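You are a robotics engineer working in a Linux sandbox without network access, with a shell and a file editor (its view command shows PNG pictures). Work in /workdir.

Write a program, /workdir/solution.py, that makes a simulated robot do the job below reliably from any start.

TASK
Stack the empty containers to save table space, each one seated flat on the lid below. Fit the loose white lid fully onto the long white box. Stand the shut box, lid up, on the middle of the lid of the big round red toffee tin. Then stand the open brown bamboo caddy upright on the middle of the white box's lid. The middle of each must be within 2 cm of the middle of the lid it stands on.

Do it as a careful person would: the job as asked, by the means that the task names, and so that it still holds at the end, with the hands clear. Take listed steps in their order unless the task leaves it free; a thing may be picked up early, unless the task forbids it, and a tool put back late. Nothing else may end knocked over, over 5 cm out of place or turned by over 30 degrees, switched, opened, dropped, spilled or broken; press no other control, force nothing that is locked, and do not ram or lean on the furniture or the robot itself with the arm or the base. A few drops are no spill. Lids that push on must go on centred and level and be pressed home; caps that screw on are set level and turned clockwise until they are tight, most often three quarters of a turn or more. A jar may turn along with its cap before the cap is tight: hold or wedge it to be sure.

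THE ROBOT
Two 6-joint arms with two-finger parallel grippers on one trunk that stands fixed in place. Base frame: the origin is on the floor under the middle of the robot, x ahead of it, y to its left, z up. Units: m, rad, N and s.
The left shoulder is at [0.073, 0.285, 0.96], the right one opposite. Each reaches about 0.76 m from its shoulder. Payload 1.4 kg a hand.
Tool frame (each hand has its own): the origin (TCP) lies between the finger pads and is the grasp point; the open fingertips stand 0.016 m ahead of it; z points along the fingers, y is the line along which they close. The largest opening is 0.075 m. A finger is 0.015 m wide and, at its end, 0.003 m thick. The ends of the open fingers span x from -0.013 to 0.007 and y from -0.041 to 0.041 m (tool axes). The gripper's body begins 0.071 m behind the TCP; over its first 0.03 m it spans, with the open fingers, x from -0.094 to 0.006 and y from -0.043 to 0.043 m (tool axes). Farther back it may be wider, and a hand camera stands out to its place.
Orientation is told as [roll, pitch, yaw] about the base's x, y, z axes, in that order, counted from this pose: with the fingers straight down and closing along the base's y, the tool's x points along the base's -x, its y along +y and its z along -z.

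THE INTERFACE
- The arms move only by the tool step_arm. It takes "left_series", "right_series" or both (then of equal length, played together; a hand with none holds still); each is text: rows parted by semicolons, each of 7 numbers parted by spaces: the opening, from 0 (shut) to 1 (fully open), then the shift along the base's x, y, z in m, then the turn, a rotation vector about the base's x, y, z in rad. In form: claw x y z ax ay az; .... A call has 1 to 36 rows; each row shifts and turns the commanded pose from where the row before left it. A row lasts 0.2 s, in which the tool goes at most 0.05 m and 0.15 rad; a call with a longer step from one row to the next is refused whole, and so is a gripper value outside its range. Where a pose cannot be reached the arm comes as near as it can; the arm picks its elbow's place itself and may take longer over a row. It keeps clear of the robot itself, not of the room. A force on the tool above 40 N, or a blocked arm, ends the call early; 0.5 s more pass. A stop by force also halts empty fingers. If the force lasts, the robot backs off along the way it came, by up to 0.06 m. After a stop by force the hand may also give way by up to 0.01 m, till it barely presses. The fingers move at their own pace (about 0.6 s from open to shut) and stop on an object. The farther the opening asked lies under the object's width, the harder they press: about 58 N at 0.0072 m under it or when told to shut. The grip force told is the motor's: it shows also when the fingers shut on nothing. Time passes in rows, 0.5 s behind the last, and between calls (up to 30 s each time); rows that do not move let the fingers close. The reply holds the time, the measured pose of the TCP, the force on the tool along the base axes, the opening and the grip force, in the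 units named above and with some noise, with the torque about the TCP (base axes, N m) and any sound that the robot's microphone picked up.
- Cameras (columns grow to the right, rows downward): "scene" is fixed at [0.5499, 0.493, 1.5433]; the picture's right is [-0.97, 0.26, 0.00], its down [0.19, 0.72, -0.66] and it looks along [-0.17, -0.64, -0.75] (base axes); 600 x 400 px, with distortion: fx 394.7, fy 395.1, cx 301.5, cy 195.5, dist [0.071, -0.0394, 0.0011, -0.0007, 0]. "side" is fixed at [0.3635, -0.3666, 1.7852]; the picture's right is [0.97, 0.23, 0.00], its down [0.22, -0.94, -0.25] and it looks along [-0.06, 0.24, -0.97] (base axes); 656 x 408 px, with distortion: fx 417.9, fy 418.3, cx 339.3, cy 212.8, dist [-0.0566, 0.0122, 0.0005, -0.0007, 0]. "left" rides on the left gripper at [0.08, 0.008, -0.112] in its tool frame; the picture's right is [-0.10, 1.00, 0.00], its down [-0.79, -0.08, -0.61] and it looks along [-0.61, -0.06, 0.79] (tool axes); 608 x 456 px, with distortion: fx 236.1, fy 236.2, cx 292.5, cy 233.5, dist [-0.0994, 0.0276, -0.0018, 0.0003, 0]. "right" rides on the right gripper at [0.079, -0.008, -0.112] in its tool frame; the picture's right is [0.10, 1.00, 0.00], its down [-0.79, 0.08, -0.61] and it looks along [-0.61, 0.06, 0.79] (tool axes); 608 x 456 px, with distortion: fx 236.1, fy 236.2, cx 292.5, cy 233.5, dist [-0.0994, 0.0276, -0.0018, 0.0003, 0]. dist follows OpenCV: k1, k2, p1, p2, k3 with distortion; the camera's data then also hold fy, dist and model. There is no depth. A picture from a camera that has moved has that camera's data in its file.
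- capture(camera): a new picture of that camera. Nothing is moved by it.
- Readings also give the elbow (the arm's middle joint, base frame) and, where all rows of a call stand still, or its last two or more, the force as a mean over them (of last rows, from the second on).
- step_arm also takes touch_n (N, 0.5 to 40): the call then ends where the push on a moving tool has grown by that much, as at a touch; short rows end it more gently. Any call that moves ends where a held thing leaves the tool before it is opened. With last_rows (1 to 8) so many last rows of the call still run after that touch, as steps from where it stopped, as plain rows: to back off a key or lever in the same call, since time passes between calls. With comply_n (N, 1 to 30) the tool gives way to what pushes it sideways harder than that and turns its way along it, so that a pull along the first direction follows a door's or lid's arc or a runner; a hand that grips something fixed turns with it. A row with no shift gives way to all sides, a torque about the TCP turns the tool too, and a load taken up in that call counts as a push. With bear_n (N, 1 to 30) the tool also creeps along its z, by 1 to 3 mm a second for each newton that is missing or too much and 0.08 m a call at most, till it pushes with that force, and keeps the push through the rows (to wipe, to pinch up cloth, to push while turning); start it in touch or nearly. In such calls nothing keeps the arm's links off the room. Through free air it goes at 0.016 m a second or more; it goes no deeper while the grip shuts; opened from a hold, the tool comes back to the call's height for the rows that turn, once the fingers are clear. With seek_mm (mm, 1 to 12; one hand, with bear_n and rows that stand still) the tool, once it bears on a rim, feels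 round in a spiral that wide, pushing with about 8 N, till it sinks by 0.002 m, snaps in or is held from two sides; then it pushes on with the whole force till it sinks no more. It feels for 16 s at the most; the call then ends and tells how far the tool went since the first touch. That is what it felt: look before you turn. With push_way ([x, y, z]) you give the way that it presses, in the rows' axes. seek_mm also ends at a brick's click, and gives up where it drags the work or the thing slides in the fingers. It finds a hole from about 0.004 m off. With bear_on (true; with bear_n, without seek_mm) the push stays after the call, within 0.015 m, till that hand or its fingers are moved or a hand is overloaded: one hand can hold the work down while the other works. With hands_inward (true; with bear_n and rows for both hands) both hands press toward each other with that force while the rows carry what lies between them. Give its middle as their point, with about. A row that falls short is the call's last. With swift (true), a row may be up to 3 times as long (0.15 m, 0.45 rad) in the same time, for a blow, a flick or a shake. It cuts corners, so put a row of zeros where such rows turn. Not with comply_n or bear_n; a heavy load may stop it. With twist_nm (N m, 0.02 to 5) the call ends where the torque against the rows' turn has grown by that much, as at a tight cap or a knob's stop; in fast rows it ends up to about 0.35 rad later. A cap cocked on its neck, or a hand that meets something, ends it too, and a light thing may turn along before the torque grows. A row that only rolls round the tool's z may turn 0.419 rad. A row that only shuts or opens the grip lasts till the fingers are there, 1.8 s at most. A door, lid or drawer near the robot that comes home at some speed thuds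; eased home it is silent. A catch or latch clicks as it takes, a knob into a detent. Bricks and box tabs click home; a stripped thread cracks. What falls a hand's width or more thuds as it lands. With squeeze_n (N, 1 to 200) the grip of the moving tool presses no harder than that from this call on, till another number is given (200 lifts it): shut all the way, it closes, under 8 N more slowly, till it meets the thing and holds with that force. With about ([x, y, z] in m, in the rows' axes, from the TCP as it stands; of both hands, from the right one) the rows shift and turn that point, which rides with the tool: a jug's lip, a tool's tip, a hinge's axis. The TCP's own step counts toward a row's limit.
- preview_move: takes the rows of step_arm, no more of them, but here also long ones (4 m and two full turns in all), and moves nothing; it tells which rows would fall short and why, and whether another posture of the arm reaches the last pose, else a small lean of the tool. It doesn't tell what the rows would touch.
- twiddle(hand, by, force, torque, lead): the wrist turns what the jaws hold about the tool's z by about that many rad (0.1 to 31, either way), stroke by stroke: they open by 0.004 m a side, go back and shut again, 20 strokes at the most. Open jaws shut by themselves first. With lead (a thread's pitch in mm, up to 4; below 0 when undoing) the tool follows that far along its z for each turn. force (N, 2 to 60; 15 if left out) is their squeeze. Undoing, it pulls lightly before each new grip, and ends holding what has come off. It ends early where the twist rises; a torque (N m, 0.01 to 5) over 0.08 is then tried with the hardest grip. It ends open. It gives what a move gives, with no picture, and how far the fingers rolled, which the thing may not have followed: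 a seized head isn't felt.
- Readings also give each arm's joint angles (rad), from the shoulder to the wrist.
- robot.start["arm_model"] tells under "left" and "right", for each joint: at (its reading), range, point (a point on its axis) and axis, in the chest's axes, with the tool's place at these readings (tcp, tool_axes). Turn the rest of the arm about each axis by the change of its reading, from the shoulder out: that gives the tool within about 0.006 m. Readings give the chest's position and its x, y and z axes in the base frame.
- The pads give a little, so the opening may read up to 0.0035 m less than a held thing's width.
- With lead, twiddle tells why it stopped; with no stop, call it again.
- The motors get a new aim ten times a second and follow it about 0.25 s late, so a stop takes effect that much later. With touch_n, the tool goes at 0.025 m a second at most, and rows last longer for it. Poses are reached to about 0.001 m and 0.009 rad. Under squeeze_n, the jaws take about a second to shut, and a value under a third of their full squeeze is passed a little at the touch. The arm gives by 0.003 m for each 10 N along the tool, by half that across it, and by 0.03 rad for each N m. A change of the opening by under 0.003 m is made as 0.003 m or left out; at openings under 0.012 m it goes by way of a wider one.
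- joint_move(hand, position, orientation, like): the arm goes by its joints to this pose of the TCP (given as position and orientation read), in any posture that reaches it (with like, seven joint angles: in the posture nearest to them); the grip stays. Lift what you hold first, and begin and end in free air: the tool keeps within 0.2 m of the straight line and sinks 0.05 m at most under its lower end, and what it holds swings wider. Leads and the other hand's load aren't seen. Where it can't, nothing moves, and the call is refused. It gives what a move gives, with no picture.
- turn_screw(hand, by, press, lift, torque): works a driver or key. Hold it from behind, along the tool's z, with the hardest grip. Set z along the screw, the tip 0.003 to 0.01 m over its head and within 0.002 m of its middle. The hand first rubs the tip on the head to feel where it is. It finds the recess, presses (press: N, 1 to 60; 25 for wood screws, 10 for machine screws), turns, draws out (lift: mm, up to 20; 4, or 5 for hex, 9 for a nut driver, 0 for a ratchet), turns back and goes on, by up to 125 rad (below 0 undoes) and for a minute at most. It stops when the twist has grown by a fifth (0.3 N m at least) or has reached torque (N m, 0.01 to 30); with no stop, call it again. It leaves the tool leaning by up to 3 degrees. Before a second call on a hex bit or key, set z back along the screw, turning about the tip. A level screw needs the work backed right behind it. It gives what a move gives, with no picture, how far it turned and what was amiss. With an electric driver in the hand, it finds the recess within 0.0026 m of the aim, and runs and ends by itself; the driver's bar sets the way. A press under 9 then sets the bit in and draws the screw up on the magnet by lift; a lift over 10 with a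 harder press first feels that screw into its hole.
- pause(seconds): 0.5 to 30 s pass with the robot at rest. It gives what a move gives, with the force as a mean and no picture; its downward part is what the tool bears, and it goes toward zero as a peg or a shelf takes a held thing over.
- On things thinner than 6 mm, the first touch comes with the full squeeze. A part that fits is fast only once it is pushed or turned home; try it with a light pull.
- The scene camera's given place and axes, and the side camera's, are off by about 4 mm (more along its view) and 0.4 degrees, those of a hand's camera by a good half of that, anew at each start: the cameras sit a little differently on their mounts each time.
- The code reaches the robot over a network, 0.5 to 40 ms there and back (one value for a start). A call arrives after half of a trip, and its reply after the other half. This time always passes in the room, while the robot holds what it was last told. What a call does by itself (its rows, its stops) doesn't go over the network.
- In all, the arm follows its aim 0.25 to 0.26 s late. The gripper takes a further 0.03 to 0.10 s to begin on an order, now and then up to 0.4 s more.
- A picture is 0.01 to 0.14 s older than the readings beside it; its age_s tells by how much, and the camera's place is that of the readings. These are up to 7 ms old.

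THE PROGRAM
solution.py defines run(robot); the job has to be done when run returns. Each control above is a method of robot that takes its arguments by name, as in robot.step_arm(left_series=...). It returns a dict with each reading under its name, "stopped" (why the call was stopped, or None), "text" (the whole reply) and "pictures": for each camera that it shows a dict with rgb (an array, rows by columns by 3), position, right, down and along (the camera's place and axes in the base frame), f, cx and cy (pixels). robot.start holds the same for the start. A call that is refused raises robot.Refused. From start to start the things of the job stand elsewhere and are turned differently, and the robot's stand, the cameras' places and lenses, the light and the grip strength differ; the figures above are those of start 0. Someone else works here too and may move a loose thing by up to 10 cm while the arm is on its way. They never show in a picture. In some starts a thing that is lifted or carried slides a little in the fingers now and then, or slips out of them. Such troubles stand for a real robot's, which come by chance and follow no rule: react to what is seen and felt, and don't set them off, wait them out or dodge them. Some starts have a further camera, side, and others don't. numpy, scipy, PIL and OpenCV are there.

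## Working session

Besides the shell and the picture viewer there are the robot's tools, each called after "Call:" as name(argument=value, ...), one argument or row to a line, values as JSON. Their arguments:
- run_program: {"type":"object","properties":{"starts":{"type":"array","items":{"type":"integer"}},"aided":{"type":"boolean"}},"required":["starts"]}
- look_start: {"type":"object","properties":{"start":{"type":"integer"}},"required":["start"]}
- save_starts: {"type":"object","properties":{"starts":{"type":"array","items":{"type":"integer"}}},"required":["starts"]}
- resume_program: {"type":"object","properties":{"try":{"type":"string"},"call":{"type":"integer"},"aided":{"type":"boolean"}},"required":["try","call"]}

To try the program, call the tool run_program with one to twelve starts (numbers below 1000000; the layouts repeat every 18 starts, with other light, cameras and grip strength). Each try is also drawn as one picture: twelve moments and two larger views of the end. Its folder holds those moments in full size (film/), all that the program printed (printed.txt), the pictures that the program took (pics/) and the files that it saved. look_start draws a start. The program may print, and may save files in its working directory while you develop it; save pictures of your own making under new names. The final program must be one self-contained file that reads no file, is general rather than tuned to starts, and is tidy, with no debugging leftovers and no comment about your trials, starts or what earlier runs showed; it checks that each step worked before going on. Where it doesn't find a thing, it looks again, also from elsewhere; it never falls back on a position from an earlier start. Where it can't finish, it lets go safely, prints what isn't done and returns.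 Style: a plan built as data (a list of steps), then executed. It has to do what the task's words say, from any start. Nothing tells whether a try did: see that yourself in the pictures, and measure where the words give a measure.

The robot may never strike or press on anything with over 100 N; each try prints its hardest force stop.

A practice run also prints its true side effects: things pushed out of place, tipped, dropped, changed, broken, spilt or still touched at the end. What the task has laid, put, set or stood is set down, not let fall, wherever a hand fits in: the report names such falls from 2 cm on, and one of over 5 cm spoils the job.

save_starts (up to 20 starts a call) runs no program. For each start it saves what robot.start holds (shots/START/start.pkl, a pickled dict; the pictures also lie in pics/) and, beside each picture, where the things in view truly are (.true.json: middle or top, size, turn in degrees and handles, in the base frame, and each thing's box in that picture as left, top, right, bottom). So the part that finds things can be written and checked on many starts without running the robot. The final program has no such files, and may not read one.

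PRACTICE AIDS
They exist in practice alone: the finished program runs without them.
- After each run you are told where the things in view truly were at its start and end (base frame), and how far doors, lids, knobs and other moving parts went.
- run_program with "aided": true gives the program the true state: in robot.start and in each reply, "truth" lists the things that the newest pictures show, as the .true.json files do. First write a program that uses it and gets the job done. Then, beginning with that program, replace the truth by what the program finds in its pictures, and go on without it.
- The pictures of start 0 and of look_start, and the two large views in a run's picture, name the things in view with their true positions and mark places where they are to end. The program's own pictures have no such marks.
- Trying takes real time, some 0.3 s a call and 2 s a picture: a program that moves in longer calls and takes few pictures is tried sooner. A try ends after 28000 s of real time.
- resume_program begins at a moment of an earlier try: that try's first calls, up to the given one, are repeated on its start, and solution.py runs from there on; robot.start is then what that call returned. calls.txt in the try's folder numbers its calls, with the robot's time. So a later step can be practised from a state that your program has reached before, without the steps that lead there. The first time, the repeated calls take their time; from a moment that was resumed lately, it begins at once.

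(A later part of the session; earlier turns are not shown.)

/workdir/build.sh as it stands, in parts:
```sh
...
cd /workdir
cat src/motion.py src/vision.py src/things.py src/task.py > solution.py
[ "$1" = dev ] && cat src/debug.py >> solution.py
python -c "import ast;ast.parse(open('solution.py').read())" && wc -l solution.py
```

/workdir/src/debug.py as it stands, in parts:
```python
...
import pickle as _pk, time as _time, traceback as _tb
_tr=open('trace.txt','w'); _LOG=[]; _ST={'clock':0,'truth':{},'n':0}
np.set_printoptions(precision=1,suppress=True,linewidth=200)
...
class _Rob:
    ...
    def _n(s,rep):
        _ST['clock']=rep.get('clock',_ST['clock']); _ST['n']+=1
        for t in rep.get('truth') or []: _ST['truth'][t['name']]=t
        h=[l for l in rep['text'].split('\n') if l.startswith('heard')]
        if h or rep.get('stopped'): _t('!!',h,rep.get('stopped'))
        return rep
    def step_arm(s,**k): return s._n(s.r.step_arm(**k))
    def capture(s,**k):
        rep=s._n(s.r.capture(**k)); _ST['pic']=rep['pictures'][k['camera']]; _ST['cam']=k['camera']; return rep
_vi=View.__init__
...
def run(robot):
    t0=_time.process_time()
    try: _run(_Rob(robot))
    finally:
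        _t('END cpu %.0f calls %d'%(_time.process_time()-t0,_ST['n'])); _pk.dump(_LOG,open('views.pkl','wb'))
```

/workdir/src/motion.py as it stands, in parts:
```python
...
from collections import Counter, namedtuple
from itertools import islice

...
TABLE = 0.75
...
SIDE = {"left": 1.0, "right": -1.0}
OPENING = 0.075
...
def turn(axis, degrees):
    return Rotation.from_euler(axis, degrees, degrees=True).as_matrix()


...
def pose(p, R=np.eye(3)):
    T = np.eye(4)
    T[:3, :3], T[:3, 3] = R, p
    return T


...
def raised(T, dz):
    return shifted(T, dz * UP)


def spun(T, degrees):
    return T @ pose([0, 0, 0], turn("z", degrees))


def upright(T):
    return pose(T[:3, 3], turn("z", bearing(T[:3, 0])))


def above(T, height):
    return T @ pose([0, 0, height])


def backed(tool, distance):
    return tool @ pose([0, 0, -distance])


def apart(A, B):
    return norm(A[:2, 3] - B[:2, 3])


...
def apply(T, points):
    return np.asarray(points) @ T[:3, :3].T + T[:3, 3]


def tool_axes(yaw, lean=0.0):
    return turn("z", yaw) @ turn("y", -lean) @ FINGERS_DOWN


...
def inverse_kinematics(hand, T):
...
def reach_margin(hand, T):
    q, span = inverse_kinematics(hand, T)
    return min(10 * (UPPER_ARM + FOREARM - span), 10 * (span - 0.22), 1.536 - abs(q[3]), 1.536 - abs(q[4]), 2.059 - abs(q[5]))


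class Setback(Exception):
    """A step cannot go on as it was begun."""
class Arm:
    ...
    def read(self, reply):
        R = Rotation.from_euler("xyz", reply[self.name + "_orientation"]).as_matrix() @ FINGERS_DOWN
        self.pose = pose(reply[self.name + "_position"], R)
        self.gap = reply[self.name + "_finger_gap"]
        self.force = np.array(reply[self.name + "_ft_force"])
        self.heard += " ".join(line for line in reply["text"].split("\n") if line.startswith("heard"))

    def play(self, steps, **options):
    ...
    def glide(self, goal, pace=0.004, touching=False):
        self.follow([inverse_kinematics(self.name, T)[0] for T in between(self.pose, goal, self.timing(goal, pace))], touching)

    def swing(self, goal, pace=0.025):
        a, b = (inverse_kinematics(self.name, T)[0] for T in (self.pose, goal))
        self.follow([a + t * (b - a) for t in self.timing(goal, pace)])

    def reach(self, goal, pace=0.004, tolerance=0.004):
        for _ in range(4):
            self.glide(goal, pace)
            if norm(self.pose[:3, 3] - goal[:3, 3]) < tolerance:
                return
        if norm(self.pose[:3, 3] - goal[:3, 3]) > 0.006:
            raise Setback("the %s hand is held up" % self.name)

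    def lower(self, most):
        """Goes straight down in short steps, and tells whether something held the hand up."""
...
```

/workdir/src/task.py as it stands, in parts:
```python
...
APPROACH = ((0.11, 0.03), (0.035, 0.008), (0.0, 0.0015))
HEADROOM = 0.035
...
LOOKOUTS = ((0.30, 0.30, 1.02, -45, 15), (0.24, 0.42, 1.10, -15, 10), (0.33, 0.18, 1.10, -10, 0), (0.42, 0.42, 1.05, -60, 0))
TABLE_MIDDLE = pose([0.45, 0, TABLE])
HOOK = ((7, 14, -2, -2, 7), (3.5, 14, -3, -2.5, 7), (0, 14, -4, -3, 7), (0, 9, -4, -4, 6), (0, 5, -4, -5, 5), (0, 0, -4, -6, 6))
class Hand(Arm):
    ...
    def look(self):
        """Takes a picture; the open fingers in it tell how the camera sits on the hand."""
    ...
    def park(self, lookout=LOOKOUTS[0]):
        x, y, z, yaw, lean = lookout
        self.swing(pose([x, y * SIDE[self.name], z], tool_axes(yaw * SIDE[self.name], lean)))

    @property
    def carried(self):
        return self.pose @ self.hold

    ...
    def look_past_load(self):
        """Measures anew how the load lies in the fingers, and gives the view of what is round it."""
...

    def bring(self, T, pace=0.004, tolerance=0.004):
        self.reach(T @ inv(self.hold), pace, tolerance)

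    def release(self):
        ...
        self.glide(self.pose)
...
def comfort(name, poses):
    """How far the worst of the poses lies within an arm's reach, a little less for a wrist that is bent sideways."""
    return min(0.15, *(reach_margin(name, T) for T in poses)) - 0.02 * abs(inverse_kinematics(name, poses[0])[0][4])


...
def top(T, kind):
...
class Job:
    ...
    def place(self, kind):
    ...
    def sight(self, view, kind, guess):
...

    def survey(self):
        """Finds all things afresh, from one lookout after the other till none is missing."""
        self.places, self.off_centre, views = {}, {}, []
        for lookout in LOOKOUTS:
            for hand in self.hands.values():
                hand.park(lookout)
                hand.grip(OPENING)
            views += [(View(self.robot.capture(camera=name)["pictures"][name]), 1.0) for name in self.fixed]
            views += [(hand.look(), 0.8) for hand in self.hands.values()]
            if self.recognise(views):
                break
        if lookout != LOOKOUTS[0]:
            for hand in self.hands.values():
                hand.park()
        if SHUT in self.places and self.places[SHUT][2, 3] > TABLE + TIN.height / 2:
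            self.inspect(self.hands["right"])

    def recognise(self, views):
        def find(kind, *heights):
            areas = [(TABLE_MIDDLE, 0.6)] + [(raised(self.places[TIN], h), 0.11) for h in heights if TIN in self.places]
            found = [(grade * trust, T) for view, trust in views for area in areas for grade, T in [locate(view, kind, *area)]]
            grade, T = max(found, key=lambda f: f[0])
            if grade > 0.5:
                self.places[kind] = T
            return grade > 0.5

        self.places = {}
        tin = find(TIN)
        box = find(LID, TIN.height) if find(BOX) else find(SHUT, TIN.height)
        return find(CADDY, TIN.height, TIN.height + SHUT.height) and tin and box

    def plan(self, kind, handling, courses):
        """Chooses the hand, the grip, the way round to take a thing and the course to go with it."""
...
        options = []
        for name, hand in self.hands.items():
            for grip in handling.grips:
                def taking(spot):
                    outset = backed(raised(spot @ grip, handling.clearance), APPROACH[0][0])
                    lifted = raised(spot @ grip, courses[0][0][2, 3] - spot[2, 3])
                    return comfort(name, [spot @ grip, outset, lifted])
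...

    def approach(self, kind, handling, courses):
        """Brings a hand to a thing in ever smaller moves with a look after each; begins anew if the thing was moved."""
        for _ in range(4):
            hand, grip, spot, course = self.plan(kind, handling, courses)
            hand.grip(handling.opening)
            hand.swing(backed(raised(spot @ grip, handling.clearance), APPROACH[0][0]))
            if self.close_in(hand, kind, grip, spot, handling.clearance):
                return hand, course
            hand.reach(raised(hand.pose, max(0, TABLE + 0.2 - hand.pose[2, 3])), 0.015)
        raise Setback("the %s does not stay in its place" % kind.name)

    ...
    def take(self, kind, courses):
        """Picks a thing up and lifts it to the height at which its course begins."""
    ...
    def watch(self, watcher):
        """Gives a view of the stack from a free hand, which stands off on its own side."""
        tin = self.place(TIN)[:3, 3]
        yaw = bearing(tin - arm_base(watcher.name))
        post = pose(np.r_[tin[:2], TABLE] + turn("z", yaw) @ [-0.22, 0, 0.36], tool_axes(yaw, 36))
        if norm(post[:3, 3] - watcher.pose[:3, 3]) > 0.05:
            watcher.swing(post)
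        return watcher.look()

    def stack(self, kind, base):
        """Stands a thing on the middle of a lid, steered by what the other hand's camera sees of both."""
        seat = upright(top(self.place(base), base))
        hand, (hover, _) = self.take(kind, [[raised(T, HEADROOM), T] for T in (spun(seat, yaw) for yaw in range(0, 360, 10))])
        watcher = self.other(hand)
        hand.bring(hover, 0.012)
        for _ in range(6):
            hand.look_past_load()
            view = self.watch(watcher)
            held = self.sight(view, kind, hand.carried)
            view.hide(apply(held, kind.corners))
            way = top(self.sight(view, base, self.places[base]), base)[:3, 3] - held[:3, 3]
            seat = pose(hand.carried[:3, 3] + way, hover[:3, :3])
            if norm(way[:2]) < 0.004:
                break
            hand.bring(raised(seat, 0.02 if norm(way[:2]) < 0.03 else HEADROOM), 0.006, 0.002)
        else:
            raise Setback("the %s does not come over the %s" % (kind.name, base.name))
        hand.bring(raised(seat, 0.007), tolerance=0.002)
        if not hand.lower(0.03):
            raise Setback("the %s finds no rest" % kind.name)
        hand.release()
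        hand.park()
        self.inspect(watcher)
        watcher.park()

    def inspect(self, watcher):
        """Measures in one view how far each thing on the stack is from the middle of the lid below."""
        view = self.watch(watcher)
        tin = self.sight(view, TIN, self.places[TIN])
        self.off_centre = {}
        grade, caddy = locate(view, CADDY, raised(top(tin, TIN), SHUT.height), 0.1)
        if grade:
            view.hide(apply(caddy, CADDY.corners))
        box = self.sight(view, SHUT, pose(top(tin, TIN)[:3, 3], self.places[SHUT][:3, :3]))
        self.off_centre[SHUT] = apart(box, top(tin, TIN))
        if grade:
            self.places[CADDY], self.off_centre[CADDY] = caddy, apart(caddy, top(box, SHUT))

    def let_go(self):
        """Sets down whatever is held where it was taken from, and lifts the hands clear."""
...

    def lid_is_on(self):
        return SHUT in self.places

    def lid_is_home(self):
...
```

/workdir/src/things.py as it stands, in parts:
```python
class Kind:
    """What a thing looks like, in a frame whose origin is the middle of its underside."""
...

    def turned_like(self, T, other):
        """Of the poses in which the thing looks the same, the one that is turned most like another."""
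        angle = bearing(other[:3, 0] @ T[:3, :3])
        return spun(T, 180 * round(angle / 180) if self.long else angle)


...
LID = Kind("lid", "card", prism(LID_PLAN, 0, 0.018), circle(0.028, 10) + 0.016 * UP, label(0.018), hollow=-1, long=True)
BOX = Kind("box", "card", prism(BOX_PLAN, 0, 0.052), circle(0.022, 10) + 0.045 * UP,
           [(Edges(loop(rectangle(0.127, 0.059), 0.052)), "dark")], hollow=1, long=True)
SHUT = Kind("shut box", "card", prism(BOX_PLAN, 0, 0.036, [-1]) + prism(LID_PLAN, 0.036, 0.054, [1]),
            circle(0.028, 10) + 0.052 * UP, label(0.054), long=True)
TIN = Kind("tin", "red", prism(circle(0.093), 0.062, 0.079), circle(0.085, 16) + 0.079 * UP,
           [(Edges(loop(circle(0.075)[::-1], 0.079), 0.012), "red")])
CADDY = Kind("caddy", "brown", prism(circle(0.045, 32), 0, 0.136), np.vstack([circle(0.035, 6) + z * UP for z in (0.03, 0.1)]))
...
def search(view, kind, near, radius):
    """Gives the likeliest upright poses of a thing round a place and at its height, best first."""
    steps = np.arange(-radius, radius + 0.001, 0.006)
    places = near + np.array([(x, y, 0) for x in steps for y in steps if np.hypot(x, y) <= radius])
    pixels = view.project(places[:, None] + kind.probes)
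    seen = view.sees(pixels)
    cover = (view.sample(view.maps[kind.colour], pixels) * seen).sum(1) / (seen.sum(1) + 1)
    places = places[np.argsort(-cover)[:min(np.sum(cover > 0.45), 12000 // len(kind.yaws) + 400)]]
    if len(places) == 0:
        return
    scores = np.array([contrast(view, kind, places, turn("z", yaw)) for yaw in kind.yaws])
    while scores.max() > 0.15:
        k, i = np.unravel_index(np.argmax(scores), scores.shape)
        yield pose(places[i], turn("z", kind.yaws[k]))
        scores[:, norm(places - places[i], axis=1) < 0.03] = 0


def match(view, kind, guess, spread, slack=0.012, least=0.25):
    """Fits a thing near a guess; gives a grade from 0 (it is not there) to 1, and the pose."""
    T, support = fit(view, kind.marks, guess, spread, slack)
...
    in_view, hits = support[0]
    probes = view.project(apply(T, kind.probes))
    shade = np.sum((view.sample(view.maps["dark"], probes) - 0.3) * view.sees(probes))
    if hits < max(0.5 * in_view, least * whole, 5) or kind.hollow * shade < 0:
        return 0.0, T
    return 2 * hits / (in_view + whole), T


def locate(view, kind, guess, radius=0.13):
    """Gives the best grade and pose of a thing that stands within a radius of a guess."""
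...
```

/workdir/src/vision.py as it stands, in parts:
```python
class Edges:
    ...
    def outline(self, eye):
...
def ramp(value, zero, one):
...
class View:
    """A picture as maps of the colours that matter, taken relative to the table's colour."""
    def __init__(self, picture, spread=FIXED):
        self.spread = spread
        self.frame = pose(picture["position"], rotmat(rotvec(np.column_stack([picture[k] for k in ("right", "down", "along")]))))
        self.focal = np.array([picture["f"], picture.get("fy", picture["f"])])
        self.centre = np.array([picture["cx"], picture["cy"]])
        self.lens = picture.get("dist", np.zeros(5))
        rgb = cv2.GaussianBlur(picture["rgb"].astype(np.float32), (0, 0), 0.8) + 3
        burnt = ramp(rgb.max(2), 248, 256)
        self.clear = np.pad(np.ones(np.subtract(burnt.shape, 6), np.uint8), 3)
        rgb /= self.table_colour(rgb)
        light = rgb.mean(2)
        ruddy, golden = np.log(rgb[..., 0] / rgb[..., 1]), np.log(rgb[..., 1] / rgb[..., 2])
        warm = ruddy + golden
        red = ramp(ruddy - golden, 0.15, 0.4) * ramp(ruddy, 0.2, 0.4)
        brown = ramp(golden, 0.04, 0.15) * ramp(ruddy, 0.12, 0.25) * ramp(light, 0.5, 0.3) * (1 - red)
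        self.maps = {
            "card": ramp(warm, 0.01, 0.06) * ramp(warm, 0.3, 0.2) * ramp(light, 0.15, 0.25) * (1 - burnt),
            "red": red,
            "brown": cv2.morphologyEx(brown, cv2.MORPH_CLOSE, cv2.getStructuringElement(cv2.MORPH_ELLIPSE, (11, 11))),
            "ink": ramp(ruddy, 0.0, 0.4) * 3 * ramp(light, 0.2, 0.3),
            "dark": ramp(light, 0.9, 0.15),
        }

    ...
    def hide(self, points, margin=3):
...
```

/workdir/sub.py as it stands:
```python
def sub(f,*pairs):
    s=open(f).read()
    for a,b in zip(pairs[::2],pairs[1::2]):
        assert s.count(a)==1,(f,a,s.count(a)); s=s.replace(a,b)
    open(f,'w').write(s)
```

```bash
cd /workdir && python - <<'E'
from sub import sub
sub('src/vision.py','''        self.maps = {
            "card": ramp(warm, 0.01, 0.06) * ramp(warm, 0.3, 0.2) * ramp(light, 0.15, 0.25) * (1 - burnt),
''','''        card = ramp(warm, 0.01, 0.06) * ramp(warm, 0.3, 0.2) * ramp(light, 0.15, 0.25) * (1 - burnt)
        self.maps = {
            "card": card,
            "shaded card": card * (0.55 + 0.45 * ramp(light, 0.8, 0.6)),
''')
sub('src/things.py','Kind("shut box", "card",','Kind("shut box", "shaded card",',
'''    whole = kind.marks[0][0].outline(apply(inv(T), view.eye)).sum()
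    in_view, hits = support[0]
''','''    eye = apply(inv(T), view.eye)
    whole, in_view, hits = np.sum([(edges.outline(eye).sum(), *counts)
                                   for (edges, colour), counts in zip(kind.marks, support) if colour != "ink"], axis=0)
''',"np.sum(cover > 0.45)","np.sum(cover > 0.35)","scores.max() > 0.15","scores.max() > 0.1")
sub('src/motion.py','''        for _ in range(4):
            self.glide(goal, pace)
            if norm(self.pose[:3, 3] - goal[:3, 3]) < tolerance:
                return
        if norm(self.pose[:3, 3] - goal[:3, 3]) > 0.006:
''','''        for _ in range(4):
            self.glide(goal, pace)
            if norm(self.pose[:3, 3] - goal[:3, 3]) < tolerance:
                return
        if norm(self.pose[:3, 3] - goal[:3, 3]) > 3 * tolerance:
''',"def reach(self, goal, pace=0.004, tolerance=0.004):","def reach(self, goal, pace=0.004, tolerance=0.006):")
s=open('src/task.py').read()
a=s.index("    def survey(self):"); b=s.index("    def approach(self")
s=s[:a]+'''    def survey(self):
        """Finds all things afresh, from one lookout after the other till none is missing."""
        views = []
        for lookout in LOOKOUTS:
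            for hand in self.hands.values():
                hand.park(lookout)
                hand.grip(OPENING)
            views += [(View(self.robot.capture(camera=name)["pictures"][name]), 1.0) for name in self.fixed]
            views += [(hand.look(), 0.8) for hand in self.hands.values()]
            self.recognise(views)
            if self.lid_is_home() and TIN in self.places:
                self.inspect(self.hands["right"])
            if {TIN, CADDY} <= set(self.places) and (SHUT in self.places or {BOX, LID} <= set(self.places)):
                break
        for hand in self.hands.values():
            hand.park()

    def recognise(self, views):
        def find(kind):
            found = [(grade * trust, T) for view, trust in views for grade, T in [locate(view, kind, TABLE_MIDDLE, 0.6)]
                     if grade > 0.6 and (TIN not in self.places or apart(T, self.places[TIN]) > 0.11)]
            if found:
                self.places[kind] = max(found, key=lambda f: f[0])[1]
            return bool(found)

        self.places, self.off_centre = {}, {}
        find(TIN)
        find(CADDY)
        find(LID if find(BOX) else SHUT)

    def crowding(self, kind, tool):
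        """How deep the hand at a pose comes into the room round the other things."""
        points, depth = apply(tool, HAND_HULL), 0
        for other, T in self.places.items():
            if other is not kind:
                depth = max(depth, 0.015 - other.distance(apply(inv(T), points)).min())
        return depth

    def plan(self, kind, handling, courses):
        """Chooses the hand, the grip, the way round to take a thing and the course to go with it."""
        spots = [spun(upright(self.place(kind)), yaw) for yaw in range(0, 360, 180 if kind.long else 15)]
        options = []
        for name, hand in self.hands.items():
            for grip in handling.grips:
                takings, goings = [], []
                for spot in spots:
                    outset = backed(raised(spot @ grip, handling.clearance), APPROACH[0][0])
                    lifted = raised(spot @ grip, courses[0][0][2, 3] - spot[2, 3])
                    takings.append(comfort(name, [spot @ grip, outset, lifted]) - 10 * self.crowding(kind, spot @ grip))
                goings = [comfort(name, [T @ grip for T in course]) for course in courses]
                for (spot, taking), (course, going) in product(zip(spots, takings), zip(courses, goings)):
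                    effort = 0.35 * np.arccos(-grip[2, 2]) - 0.02 * spot[:3, 0] @ course[0][:3, 0]
                    options.append((min(taking, going) + 0.2 * max(taking, going) - effort, hand, grip, spot, course))
        _, hand, grip, spot, course = max(options, key=lambda option: option[0])
        if min(reach_margin(hand.name, T @ grip) for T in (spot, *course)) < 0:
            raise Setback("the %s is out of reach" % kind.name)
        return hand, grip, spot, course

'''+s[b:]
s=s.replace("                takings, goings = [], []\n","                takings = []\n")
a=s.index("    def stack(self"); b=s.index("    def lid_is_on")
s=s[:a]+'''    def stack(self, kind, base):
        """Stands a thing on the middle of a lid, steered by pictures that show both."""
        seat = upright(top(self.place(base), base))
        hand, (hover, _) = self.take(kind, [[raised(T, HEADROOM), T] for T in (spun(seat, yaw) for yaw in range(0, 360, 10))])
        watcher = self.other(hand) if kind is CADDY else hand
        hand.bring(hover, 0.012)
        for _ in range(6):
            view, held = hand.look_past_load(), hand.carried
            if watcher is not hand:
                view = self.watch(watcher)
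                held = self.sight(view, kind, held)
                view.hide(apply(held, kind.corners))
            way = top(self.sight(view, base, self.places[base]), base)[:3, 3] - held[:3, 3]
            seat = pose(hand.carried[:3, 3] + way, hover[:3, :3])
            if norm(way[:2]) < 0.005:
                break
            hand.bring(raised(seat, 0.025 if norm(way[:2]) < 0.03 else HEADROOM), 0.006, 0.003)
        else:
            raise Setback("the %s does not come over the %s" % (kind.name, base.name))
        hand.bring(raised(seat, 0.008), tolerance=0.003)
        if not hand.lower(0.03):
            raise Setback("the %s finds no rest" % kind.name)
        self.places[kind] = hand.carried
        hand.release()
        if watcher is not hand:
            hand.park()
        self.inspect(watcher)
        watcher.park()
        if kind not in self.off_centre:
            raise Setback("the %s is not to be seen on the %s" % (kind.name, base.name))

    def inspect(self, watcher):
        """Measures in one view how far each thing on the stack is from the middle of the lid below."""
        view = self.watch(watcher)
        seat = top(self.sight(view, TIN, self.places[TIN]), TIN)
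        self.off_centre = {}
        caddy_grade, caddy = locate(view, CADDY, above(seat, SHUT.height), 0.1)
        if caddy_grade:
            view.hide(apply(caddy, CADDY.corners))
        box_grade, box = locate(view, SHUT, seat, 0.1)
        if box_grade:
            self.places[SHUT], self.off_centre[SHUT] = box, apart(box, seat)
        if box_grade and caddy_grade:
            self.places[CADDY], self.off_centre[CADDY] = caddy, apart(caddy, top(box, SHUT))

    def let_go(self):
        """Sets down whatever is held where it was taken from, and lifts the hands clear."""
        for hand in self.hands.values():
            with suppress(Setback):
                hand.play([np.zeros(6)] * 5)
                if hand.load and hand.gap > 0.001:
                    if apart(hand.carried, hand.taken_from) > 0.02:
                        hand.reach(raised(hand.pose, 0.03), 0.01)
                        hand.glide(raised(hand.taken_from, max(0, (hand.carried - hand.taken_from)[2, 3])) @ inv(hand.hold), 0.012)
                    hand.bring(raised(hand.taken_from, 0.01), 0.008)
            with suppress(Setback):
                if hand.load and hand.gap > 0.001:
                    hand.lower(0.3)
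            with suppress(Setback):
                if hand.load:
                    hand.release()
                if hand.pose[2, 3] < TABLE + 0.2:
                    hand.reach(raised(hand.pose, TABLE + 0.22 - hand.pose[2, 3]), 0.012)

'''+s[b:]
open('src/task.py','w').write(s)
sub('src/task.py','''    return min(0.15, *(reach_margin(name, T) for T in poses)) - 0.02 * abs(inverse_kinematics(name, poses[0])[0][4])''',
'''    margin = min(reach_margin(name, T) for T in poses)
    return min(margin, 0.1 + 0.5 * margin, 0.3) - 0.03 * abs(inverse_kinematics(name, poses[0])[0][4])''',
"def bring(self, T, pace=0.004, tolerance=0.004):","def bring(self, T, pace=0.004, tolerance=0.006):",
'''        self.swing(pose([x, y * SIDE[self.name], z], tool_axes(yaw * SIDE[self.name], lean)))
''','''        self.travel(pose([x, y * SIDE[self.name], z], tool_axes(yaw * SIDE[self.name], lean)))

    def travel(self, goal):
        if np.abs(goal - self.pose).max() > 0.03:
            self.swing(goal)
''','''        post = pose(np.r_[tin[:2], TABLE] + turn("z", yaw) @ [-0.22, 0, 0.36], tool_axes(yaw, 36))
        if norm(post[:3, 3] - watcher.pose[:3, 3]) > 0.05:
            watcher.swing(post)
''','''        watcher.travel(pose(np.r_[tin[:2], TABLE] + turn("z", yaw) @ [-0.22, 0, 0.34], tool_axes(yaw, 34)))
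''',
"TABLE_MIDDLE = ",'''HAND_HULL = np.array([(x, side * y, z) for side in (1, 0.5, -0.5, -1) for x, y, z in (
    (0, 0.041, 0.016), (-0.03, 0.058, -0.03), (0.007, 0.058, -0.03), (-0.094, 0.07, -0.071), (0.007, 0.07, -0.071),
    (0.1, 0.03, -0.09), (0.1, 0.03, -0.14))])
TABLE_MIDDLE = ''')
sub('src/things.py','''    def turned_like(''','''    def distance(self, points):
        """Roughly how far points, given in the thing's frame, lie outside it."""
        length, width, _ = self.corners.max(0)
        beside = np.max(np.abs(points[:, :2]) - [length, width], axis=1) if self.long else norm(points[:, :2], axis=1) - width
        return np.maximum(beside, points[:, 2] - self.height)

    def turned_like(''')
sub('src/motion.py',"from itertools import islice","from contextlib import suppress\nfrom itertools import islice, product")
sub('src/debug.py',"    def step_arm(s,**k): return s._n(s.r.step_arm(**k))","""    def step_arm(s,**k):
        rep=s._n(s.r.step_arm(**k)); h='left' if 'left_series' in k else 'right'
        _MV.append((h,np.array([r.split() for r in k[h+'_series'].split(';')],float),rep[h+'_position'],rep[h+'_orientation'],rep[h+'_joint angles'],rep[h+'_ft_force'],rep['stopped'],_ST['n'])); return rep""",
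"_LOG=[];","_LOG=[]; _MV=[];","_pk.dump(_LOG,open('views.pkl','wb'))","_pk.dump(_LOG,open('views.pkl','wb')); _pk.dump((_MV,{k:v for k,v in robot.start.items() if k!='pictures'}),open('moves.pkl','wb'))")
E
./build.sh dev; python s4.py shut 0; python s4.py tin 0 | head -4
```

```text
925 solution.py
lidon   |0.69 0.00   4   1   5                          |0.86 0.00  -2  -3   3  |0.83 0.01   0  -2   5  |0.00 0.05  -0  -8   0  |0.89 0.00   2   5   3  |0.75 0.00  -3   1   1  
pressed |0.61 0.00   4   2   4                          |0.87 0.00  -2  -3   2  |0.84 0.00   2  -2   5  |0.00 0.15   1  -4   1  |0.88 0.00   1   6   2  |0.81 0.00  -3   2   0  
box130  |0.59 0.00   7  -1   1  |0.00 0.48  -5  -2   5  |0.68 0.00  -4  -2   1  |0.75 0.00  -2  -6   4  |0.44 0.00 -17 -18   3  |0.73 0.00   5   2   3  |0.61 0.00  -5  -1   3  
box70   |0.70 0.02   4   0  -0  |0.00 0.63  -4   4   1  |0.80 0.04  -3  -1  -1  |0.78 0.00  -3  -6   3  |0.00 0.26  -8  -6  -0  |0.73 0.04   4   0   2  |0.68 0.02  -3  -1   2  
boxleft |0.65 0.17   2   3   5  |0.60 0.70  -4  -2 -12  |0.70 0.19  -2   1   3  |0.00 0.09   9  -2   5  |0.40 0.30  62   8  -3  |0.61 0.20  -2   6   8  |0.50 0.15  -2   4   2  
boxed   |0.66 0.07  -9   3   3  |0.51 0.59 -23 -27   2  |0.82 0.00  -1 -13  -0  |0.46 0.22  10 -39  -2  |0.77 0.70  15 -18  -1  |0.53 0.00  30  40   7  |0.66 0.13  23   3   7  
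boxheld |0.00 0.04   1  -1   2  |0.00 0.85   0  -2   1  |0.00 0.08  -1  -5  -5  |0.00 0.65  -5  -2   0  |0.00 0.64  -9   1  -3  |0.00 0.03  -3  -2  -1  |0.00 0.39   4   3  -0  
overtin |0.41 0.56   4   6   2  |0.00 0.60  -1   3  -2  |0.35 0.59  -1   6   1  |0.00 0.45  -1  -3  -1  |0.00 0.55   5   5   2  |0.00 0.45  -1   9   6  |0.00 0.48   5   3   3  
ontin   |0.00 0.51   3   4  -0  |0.00 0.55  -2   2   5  |0.00 0.46   1   3   0  |0.00 0.39  -4   2   2  |0.00 0.59  -5   1   3  |0.36 0.48  -1   6   3  |0.00 0.38  -2  -1   8  
boxleft |0.54 0.63   8   3   1  |0.00 0.45   0   2   0  |0.45 0.46  -1   6  -0  |0.00 0.22   1  -2   6  |0.00 0.43  -4  -4   2  |0.55 0.57   1  10   7  |0.00 0.64  -0  15  -2  
```

```bash
cd /workdir && cat src/motion.py src/vision.py
```

```text
"""Shuts the long white box, stands it on the toffee tin and stands the bamboo caddy on top."""
from collections import Counter, namedtuple
from contextlib import suppress
from itertools import islice, product

import cv2
import numpy as np
from numpy.linalg import inv, norm
from scipy.ndimage import correlate1d, map_coordinates
from scipy.spatial.transform import Rotation

TABLE = 0.75
UP = np.array([0.0, 0.0, 1.0])
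FINGERS_DOWN = np.diag([-1.0, 1.0, -1.0])
SIDE = {"left": 1.0, "right": -1.0}
OPENING = 0.075
UPPER_ARM, FOREARM, FOREARM_BEND, WRIST, HAND, HAND_OFFSET = 0.264, 0.2522, 0.2402, 0.074, 0.1663, 0.044
JOINT_PLAY = np.array([0.0032, 0.0118, 0.0062, 0.0042, 0.004, 0.004])


def turn(axis, degrees):
    return Rotation.from_euler(axis, degrees, degrees=True).as_matrix()


def rotvec(R):
    return Rotation.from_matrix(R).as_rotvec()


def rotmat(w):
    return Rotation.from_rotvec(w).as_matrix()


def pose(p, R=np.eye(3)):
    T = np.eye(4)
    T[:3, :3], T[:3, 3] = R, p
    return T


def shifted(T, d):
    return pose(T[:3, 3] + d, T[:3, :3])


def raised(T, dz):
    return shifted(T, dz * UP)


def spun(T, degrees):
    return T @ pose([0, 0, 0], turn("z", degrees))


def upright(T):
    return pose(T[:3, 3], turn("z", bearing(T[:3, 0])))


def above(T, height):
    return T @ pose([0, 0, height])


def backed(tool, distance):
    return tool @ pose([0, 0, -distance])


def apart(A, B):
    return norm(A[:2, 3] - B[:2, 3])


def bearing(direction):
    return np.degrees(np.arctan2(direction[1], direction[0]))


def apply(T, points):
    return np.asarray(points) @ T[:3, :3].T + T[:3, 3]


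def tool_axes(yaw, lean=0.0):
    return turn("z", yaw) @ turn("y", -lean) @ FINGERS_DOWN


def between(A, B, n):
    w = rotvec(B[:3, :3] @ A[:3, :3].T)
    return [pose(A[:3, 3] + t * (B[:3, 3] - A[:3, 3]), rotmat(t * w) @ A[:3, :3]) for t in n]


def arm_base(hand):
    return np.array([0.06, 0.3 * SIDE[hand], 0.96])


def inverse_kinematics(hand, T):
    R = T[:3, :3]
    wrist = T[:3, 3] - HAND * R[:, 2] - HAND_OFFSET * R[:, 0] - arm_base(hand)
    swing = np.arctan2(wrist[1], wrist[0])
    out, across = np.array([np.cos(swing), np.sin(swing), 0.0]), np.array([-np.sin(swing), np.cos(swing), 0.0])
    pitch = np.arctan2(-R[2, 2], R[:, 2] @ out)
    r, h = wrist @ out - 0.02 - WRIST * np.cos(pitch), wrist[2] + WRIST * np.sin(pitch)
    span = np.hypot(r, h)
    d = np.clip(span, 0.05, UPPER_ARM + FOREARM - 1e-6)
    shoulder = np.arctan2(r, h) - np.arccos((UPPER_ARM ** 2 + d * d - FOREARM ** 2) / (2 * UPPER_ARM * d))
    elbow = np.arccos((d * d - UPPER_ARM ** 2 - FOREARM ** 2) / (2 * UPPER_ARM * FOREARM)) + FOREARM_BEND
    unrolled = -np.sin(pitch) * out - np.cos(pitch) * UP
    roll = np.arctan2(R[:, 0] @ np.cross(R[:, 2], unrolled), R[:, 0] @ unrolled)
    sideways = np.arcsin(np.clip(R[:, 2] @ across, -1, 1))
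    return np.array([swing, shoulder, elbow, pitch + np.pi / 2 - shoulder - elbow, sideways, roll]), span


def forward_kinematics(hand, q):
    swing, shoulder, elbow, flex, sideways, roll = q
    pitch, fore = shoulder + elbow + flex - np.pi / 2, shoulder + elbow - FOREARM_BEND
    r = 0.02 + UPPER_ARM * np.sin(shoulder) + FOREARM * np.sin(fore) + WRIST * np.cos(pitch)
    h = UPPER_ARM * np.cos(shoulder) + FOREARM * np.cos(fore) - WRIST * np.sin(pitch)
    R = (Rotation.from_euler("ZY", [swing, pitch]) * Rotation.from_euler("ZX", [sideways, roll])).as_matrix() @ turn("y", 90)
    wrist = arm_base(hand) + [r * np.cos(swing), r * np.sin(swing), h]
    return pose(wrist + HAND * R[:, 2] + HAND_OFFSET * R[:, 0], R)


def reach_margin(hand, T):
    q, span = inverse_kinematics(hand, T)
    return min(10 * (UPPER_ARM + FOREARM - span), 10 * (span - 0.22), 1.536 - abs(q[3]), 1.536 - abs(q[4]), 2.059 - abs(q[5]))


class Setback(Exception):
    """A step cannot go on as it was begun."""


class Arm:
    """Moves one arm. Its joints stay behind their aim by some play, so the aim is set ahead by that much."""

    def __init__(self, robot, name):
        self.robot, self.name = robot, name
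        self.lead, self.strain = np.zeros(6), np.zeros(6)
        self.claw, self.heard = 1.0, ""
        self.read(robot.start)

    def read(self, reply):
        R = Rotation.from_euler("xyz", reply[self.name + "_orientation"]).as_matrix() @ FINGERS_DOWN
        self.pose = pose(reply[self.name + "_position"], R)
        self.gap = reply[self.name + "_finger_gap"]
        self.force = np.array(reply[self.name + "_ft_force"])
        self.heard += " ".join(line for line in reply["text"].split("\n") if line.startswith("heard"))

    def play(self, steps, **options):
        for i in range(0, len(steps), 36):
            rows = "; ".join(" ".join("%.5f" % v for v in (self.claw, *s)) for s in steps[i:i + 36])
            reply = self.robot.step_arm(**{self.name + "_series": rows}, **options)
            self.read(reply)
            if reply["stopped"]:
                self.lead, self.strain = np.zeros(6), np.zeros(6)
                raise Setback(reply["stopped"])

    def follow(self, joints, touching=False):
        """Goes along joint positions. What a touch holds back is kept as strain, which the next move takes out."""
        previous = inverse_kinematics(self.name, self.pose)[0]
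        aim, steps = forward_kinematics(self.name, previous + self.lead + self.strain), []
        for q in joints:
            self.lead = np.clip(self.lead + 8 * (q - previous), -JOINT_PLAY, JOINT_PLAY)
            new = forward_kinematics(self.name, q + self.lead)
            step = np.r_[new[:3, 3] - aim[:3, 3], rotvec(new[:3, :3] @ aim[:3, :3].T)]
            parts = int(max(norm(step[:3]) / 0.048, norm(step[3:]) / 0.145)) + 1
            steps += [step / parts] * parts
            previous, aim = q, new
        self.play(steps)
        behind = self.lead + previous - inverse_kinematics(self.name, self.pose)[0]
        self.lead = np.clip(behind, -JOINT_PLAY, JOINT_PLAY)
        self.strain = (behind - self.lead) * touching

    def timing(self, goal, pace):
        d, w = goal[:3, 3] - self.pose[:3, 3], rotvec(goal[:3, :3] @ self.pose[:3, :3].T)
        n = int(max(norm(d), 0.2 * norm(w)) / pace) + 1
        t = np.arange(1, n + 1) / n
        return t - 0.6 * np.sin(2 * np.pi * t) / (2 * np.pi) if pace > 0.006 else t

    def glide(self, goal, pace=0.004, touching=False):
        self.follow([inverse_kinematics(self.name, T)[0] for T in between(self.pose, goal, self.timing(goal, pace))], touching)

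    def swing(self, goal, pace=0.025):
        a, b = (inverse_kinematics(self.name, T)[0] for T in (self.pose, goal))
        self.follow([a + t * (b - a) for t in self.timing(goal, pace)])

    def reach(self, goal, pace=0.004, tolerance=0.006):
        for _ in range(4):
            self.glide(goal, pace)
            if norm(self.pose[:3, 3] - goal[:3, 3]) < tolerance:
                return
        if norm(self.pose[:3, 3] - goal[:3, 3]) > 3 * tolerance:
            raise Setback("the %s hand is held up" % self.name)

    def lower(self, most):
        """Goes straight down in short steps, and tells whether something held the hand up."""
        start = self.pose
        for depth in np.arange(0.003, most, 0.003):
            self.glide(raised(start, -depth), 0.002, touching=True)
            if depth - (start[2, 3] - self.pose[2, 3]) > 0.0035:
                return True
        return False

    def shift(self, dz, pace=0.003):
        n = int(abs(dz) / pace) + 1
        self.play([[0, 0, dz / n, 0, 0, 0]] * n)

    def grip(self, gap, **options):
        if gap / OPENING != self.claw:
            self.claw = gap / OPENING
            self.play([np.zeros(6)] * 3, **options)


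class Edges:
    """Points along a thing's edges, with each edge's direction and the normals of the two faces that meet in it."""

    def __init__(self, segments, spacing=0.005):
        rows = []
        for a, b, first, second in segments:
            a, b = np.array(a, float), np.array(b, float)
            length = norm(b - a)
            n = max(1, round(length / spacing))
            rows += [(a + (b - a) * (i + 0.5) / n, (b - a) / length, first, second) for i in range(n)]
        self.points, self.directions, self.first, self.second = np.array(rows, float).transpose(1, 0, 2)
        self.outward = self.first + self.second
        self.outward /= norm(self.outward, axis=1, keepdims=True)

    def outline(self, eye):
        rays = eye - self.points
        return np.sum(rays * self.first, -1) * np.sum(rays * self.second, -1) < 0


def rectangle(length, width):
    return np.array([[1, 1, 0], [-1, 1, 0], [-1, -1, 0], [1, -1, 0]]) * [length / 2, width / 2, 0]


def circle(radius, n=40):
    angles = np.arange(n) * 2 * np.pi / n
    return radius * np.column_stack([np.cos(angles), np.sin(angles), np.zeros(n)])


def prism(corners, low, high, ends=(-1, 1)):
    following = np.roll(corners, -1, axis=0)
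    normals = np.cross(following - corners, UP)
    normals /= norm(normals, axis=1, keepdims=True)
    segments = []
    for a, b, normal, before in zip(corners, following, normals, np.roll(normals, 1, axis=0)):
        segments.append((a + low * UP, a + high * UP, before, normal))
        segments += [(a + z * UP, b + z * UP, normal, end * UP) for end, z in ((-1, low), (1, high)) if end in ends]
    return segments


def stroke(points, facing):
    """A line on a face that looks along facing; it is always part of the outline, and its inside lies on its left."""
    points, facing = np.array(points), np.array(facing)
    normals = np.cross(np.diff(points, axis=0), facing)
    return [(a, b, facing + 0.01 * n, -facing + 0.01 * n) for a, b, n in zip(points, points[1:], normals)]


def loop(corners, height):
    return stroke(np.vstack([corners, corners[:1]]) + height * UP, UP)


def ramp(value, zero, one):
    return np.clip((value - zero) / (one - zero), 0, 1)


FIXED = [0.012, 0.012, 0.003, 0.007, 0.007, 0.1]
RIDING = [0.012, 0.012, 0.012, 0.05, 0.05, 0.1]
TABLE_POINTS = np.array([(x, y, TABLE) for x in np.arange(0.3, 0.8, 0.01) for y in np.arange(-0.5, 0.6, 0.01)])
STEP = np.array([0.06, 0.14, 0.25, 0.33, 0.22, 0, -0.22, -0.33, -0.25, -0.14, -0.06])
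RIDGE = np.array([-0.15, -0.2, -0.15, 0.0, 0.3, 0.4, 0.3, 0.0, -0.15, -0.2, -0.15])


class View:
    """A picture as maps of the colours that matter, taken relative to the table's colour."""

    def __init__(self, picture, spread=FIXED):
        self.spread = spread
        self.frame = pose(picture["position"], rotmat(rotvec(np.column_stack([picture[k] for k in ("right", "down", "along")]))))
        self.focal = np.array([picture["f"], picture.get("fy", picture["f"])])
        self.centre = np.array([picture["cx"], picture["cy"]])
        self.lens = picture.get("dist", np.zeros(5))
        rgb = cv2.GaussianBlur(picture["rgb"].astype(np.float32), (0, 0), 0.8) + 3
        burnt = ramp(rgb.max(2), 248, 256)
        self.clear = np.pad(np.ones(np.subtract(burnt.shape, 6), np.uint8), 3)
        rgb /= self.table_colour(rgb)
        light = rgb.mean(2)
        ruddy, golden = np.log(rgb[..., 0] / rgb[..., 1]), np.log(rgb[..., 1] / rgb[..., 2])
        warm = ruddy + golden
        red = ramp(ruddy - golden, 0.15, 0.4) * ramp(ruddy, 0.2, 0.4)
        brown = ramp(golden, 0.04, 0.15) * ramp(ruddy, 0.12, 0.25) * ramp(light, 0.5, 0.3) * (1 - red)
        card = ramp(warm, 0.01, 0.06) * ramp(warm, 0.3, 0.2) * ramp(light, 0.15, 0.25) * (1 - burnt)
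        self.maps = {
            "card": card,
            "shaded card": card * (0.55 + 0.45 * ramp(light, 0.8, 0.6)),
            "red": red,
            "brown": cv2.morphologyEx(brown, cv2.MORPH_CLOSE, cv2.getStructuringElement(cv2.MORPH_ELLIPSE, (11, 11))),
            "ink": ramp(ruddy, 0.0, 0.4) * 3 * ramp(light, 0.2, 0.3),
            "dark": ramp(light, 0.9, 0.15),
        }

    def table_colour(self, rgb):
        pixels = self.project(TABLE_POINTS)
        columns, rows = np.int32(pixels[self.sees(pixels)].T.round())
        colours = cv2.blur(rgb, (3, 3))[rows, columns] if len(rows) > 100 else rgb[::8, ::8].reshape(-1, 3)
        colours = colours[np.argsort(colours.max(1))[:max(100, np.sum(colours.max(1) < 248))]]
        colours = colours[colours.mean(1) > 0.6 * np.percentile(colours.mean(1), 95)]
        tint = np.log(colours[:, 0] / colours[:, 2])
        return np.median(colours[tint < np.percentile(tint, 25) + 0.035], axis=0)

    @property
    def eye(self):
        return self.frame[:3, 3]

    def project(self, points):
        p = (points - self.eye) @ self.frame[:3, :3]
        flat = p[..., :2] / np.maximum(p[..., 2:], 1e-3)
        flat *= np.minimum(1, 2.2 / (norm(flat, axis=-1, keepdims=True) + 1e-9))
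        x, y = flat[..., 0], flat[..., 1]
        k1, k2, p1, p2, k3 = self.lens
        r2 = x * x + y * y
        scale = 1 + r2 * (k1 + r2 * (k2 + r2 * k3))
        bent = np.stack([x * scale + 2 * p1 * x * y + p2 * (r2 + 2 * x * x), y * scale + p1 * (r2 + 2 * y * y) + 2 * p2 * x * y], -1)
        return bent * self.focal + self.centre

    def sample(self, image, pixels):
        return map_coordinates(image, [pixels[..., 1], pixels[..., 0]], order=1, output=np.float32)

    def sees(self, pixels):
        return self.sample(self.clear, pixels) > 0.99

    def hide(self, points, margin=3):
        hull = cv2.convexHull(np.int32(self.project(points).round()))
        cv2.fillConvexPoly(self.clear, hull, 0)
        cv2.polylines(self.clear, [hull], True, 0, 2 * margin)

    def trace(self, edges, colour, T, reach):
        """Looks across each outline point for the edge in the picture; gives points, normals, pixels and strengths."""
        chosen = edges.outline(apply(inv(T), self.eye))
        points = edges.points[chosen]
        at, ahead, out = (self.project(apply(T, points + 1e-4 * d)) for d in (0, edges.directions[chosen], edges.outward[chosen]))
        along = (ahead - at) / (norm(ahead - at, axis=1, keepdims=True) + 1e-12)
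        normals = along[:, ::-1] * [1, -1]
        normals *= np.sign(np.sum(normals * (out - at), axis=1, keepdims=True))
        seen = self.sees(at)
        points, at, along, normals = points[seen], at[seen], along[seen], normals[seen]
        offsets = np.arange(-reach - 3, reach + 3.1, 0.5)
        line = at[:, None] + offsets[:, None] * normals[:, None]
        profile = np.mean([self.sample(self.maps[colour], line + s * along[:, None]) for s in (-1.5, 0, 1.5)], axis=0)
        kernel = RIDGE if colour == "ink" else STEP
        response = (correlate1d(profile, kernel, axis=1) * self.sees(line))[:, 5:-5]
        offsets = offsets[5:-5]
        best = 1 + np.argmax((response * (1 - 0.4 * (offsets / reach) ** 2))[:, 1:-1], axis=1)
        before, peak, after = (response[np.arange(len(best)), best + i] for i in (-1, 0, 1))
        found = offsets[best] + np.clip(0.25 * (after - before) / np.maximum(2 * peak - before - after, 1e-6), -0.5, 0.5)
        return points, normals, at + found[:, None] * normals, ramp(peak, 0.12, 0.35)


def nudged(T, change):
    return T @ pose(change[:3], rotmat(change[3:]))


def fit(view, marks, guess, spread, slack):
    """Moves a thing's pose, within the given spread, till its marks lie on the picture's edges.

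    Gives the pose and, for each mark, how many of its points are in view and how many of them lie on an edge."""
    change, spread = np.zeros(6), np.asarray(spread, float)
    pixel = norm(apply(guess, marks[0][0].points.mean(0)) - view.eye) / view.focal[0]
    for reach in np.maximum(2, np.geomspace(slack, 0.001, 6) // pixel):
        traces = [view.trace(edges, colour, nudged(guess, change), reach) for edges, colour in marks]
        points, normals, pixels, strength = (np.concatenate(part) for part in zip(*traces))

        def misfit(c):
            return np.sum((view.project(apply(nudged(guess, c), points)) - pixels) * normals, axis=1)

        for scale in (0.5, 0.3, 0.25):
            error = misfit(change)
            slope = np.column_stack([(misfit(change + 1e-5 * e) - error) / 1e-5 for e in np.eye(6)])
            weight = strength / (1 + (error / (scale * reach + 0.2)) ** 2) ** 2 / (0.6 * reach) ** 2
            change -= np.linalg.solve(slope.T * weight @ slope + np.diag(spread ** -2), slope.T @ (weight * error) + change / spread ** 2)
    hits = np.split(strength * (np.abs(misfit(change)) < 0.7 * reach), np.cumsum([len(t[0]) for t in traces])[:-1])
    return nudged(guess, change), [(len(h), float(h.sum())) for h in hits]


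FINGER_BACK = np.array([[0.0061, 0.0217, -0.0448], [0.0061, 0.0075, -0.0104], [0.0061, 0.0031, 0.0152], [0.0061, 0.0006, 0.0152]])
FINGER_FACE = np.array([[0.0061, 0.0006, 0.0152], [-0.007, 0.0006, 0.0152], [-0.0396, 0.0006, -0.0308]])
FINGER_ROOT = np.array([[0.007, 0.026, -0.06], [-0.055, 0.0, -0.06], [-0.055, 0.026, -0.06], [0.007, 0.0, -0.06]])
PALM = np.array([[x, y, z] for x in (0.008, -0.09) for y in (-0.06, 0.06) for z in (-0.061, -0.13)])


def finger(points, gap, side):
    return (points + [0, gap / 2, 0]) * [1, side, 1]


def finger_edges(gap):
    lines = [(finger(line, gap, side)[::side], np.multiply(facing, [1, side, 1]))
             for side in (1, -1) for line, facing in ((FINGER_BACK, [1, 0, 0]), (FINGER_FACE, [0, -1, 0]))]
    return Edges([segment for line in lines for segment in stroke(*line)], 0.003)


def hide_gripper(view, tool, gap):
    view.hide(apply(tool, PALM))
    for side in (1, -1):
        view.hide(apply(tool, finger(np.vstack([FINGER_BACK, FINGER_FACE, FINGER_ROOT]), gap, side)), 2)
```

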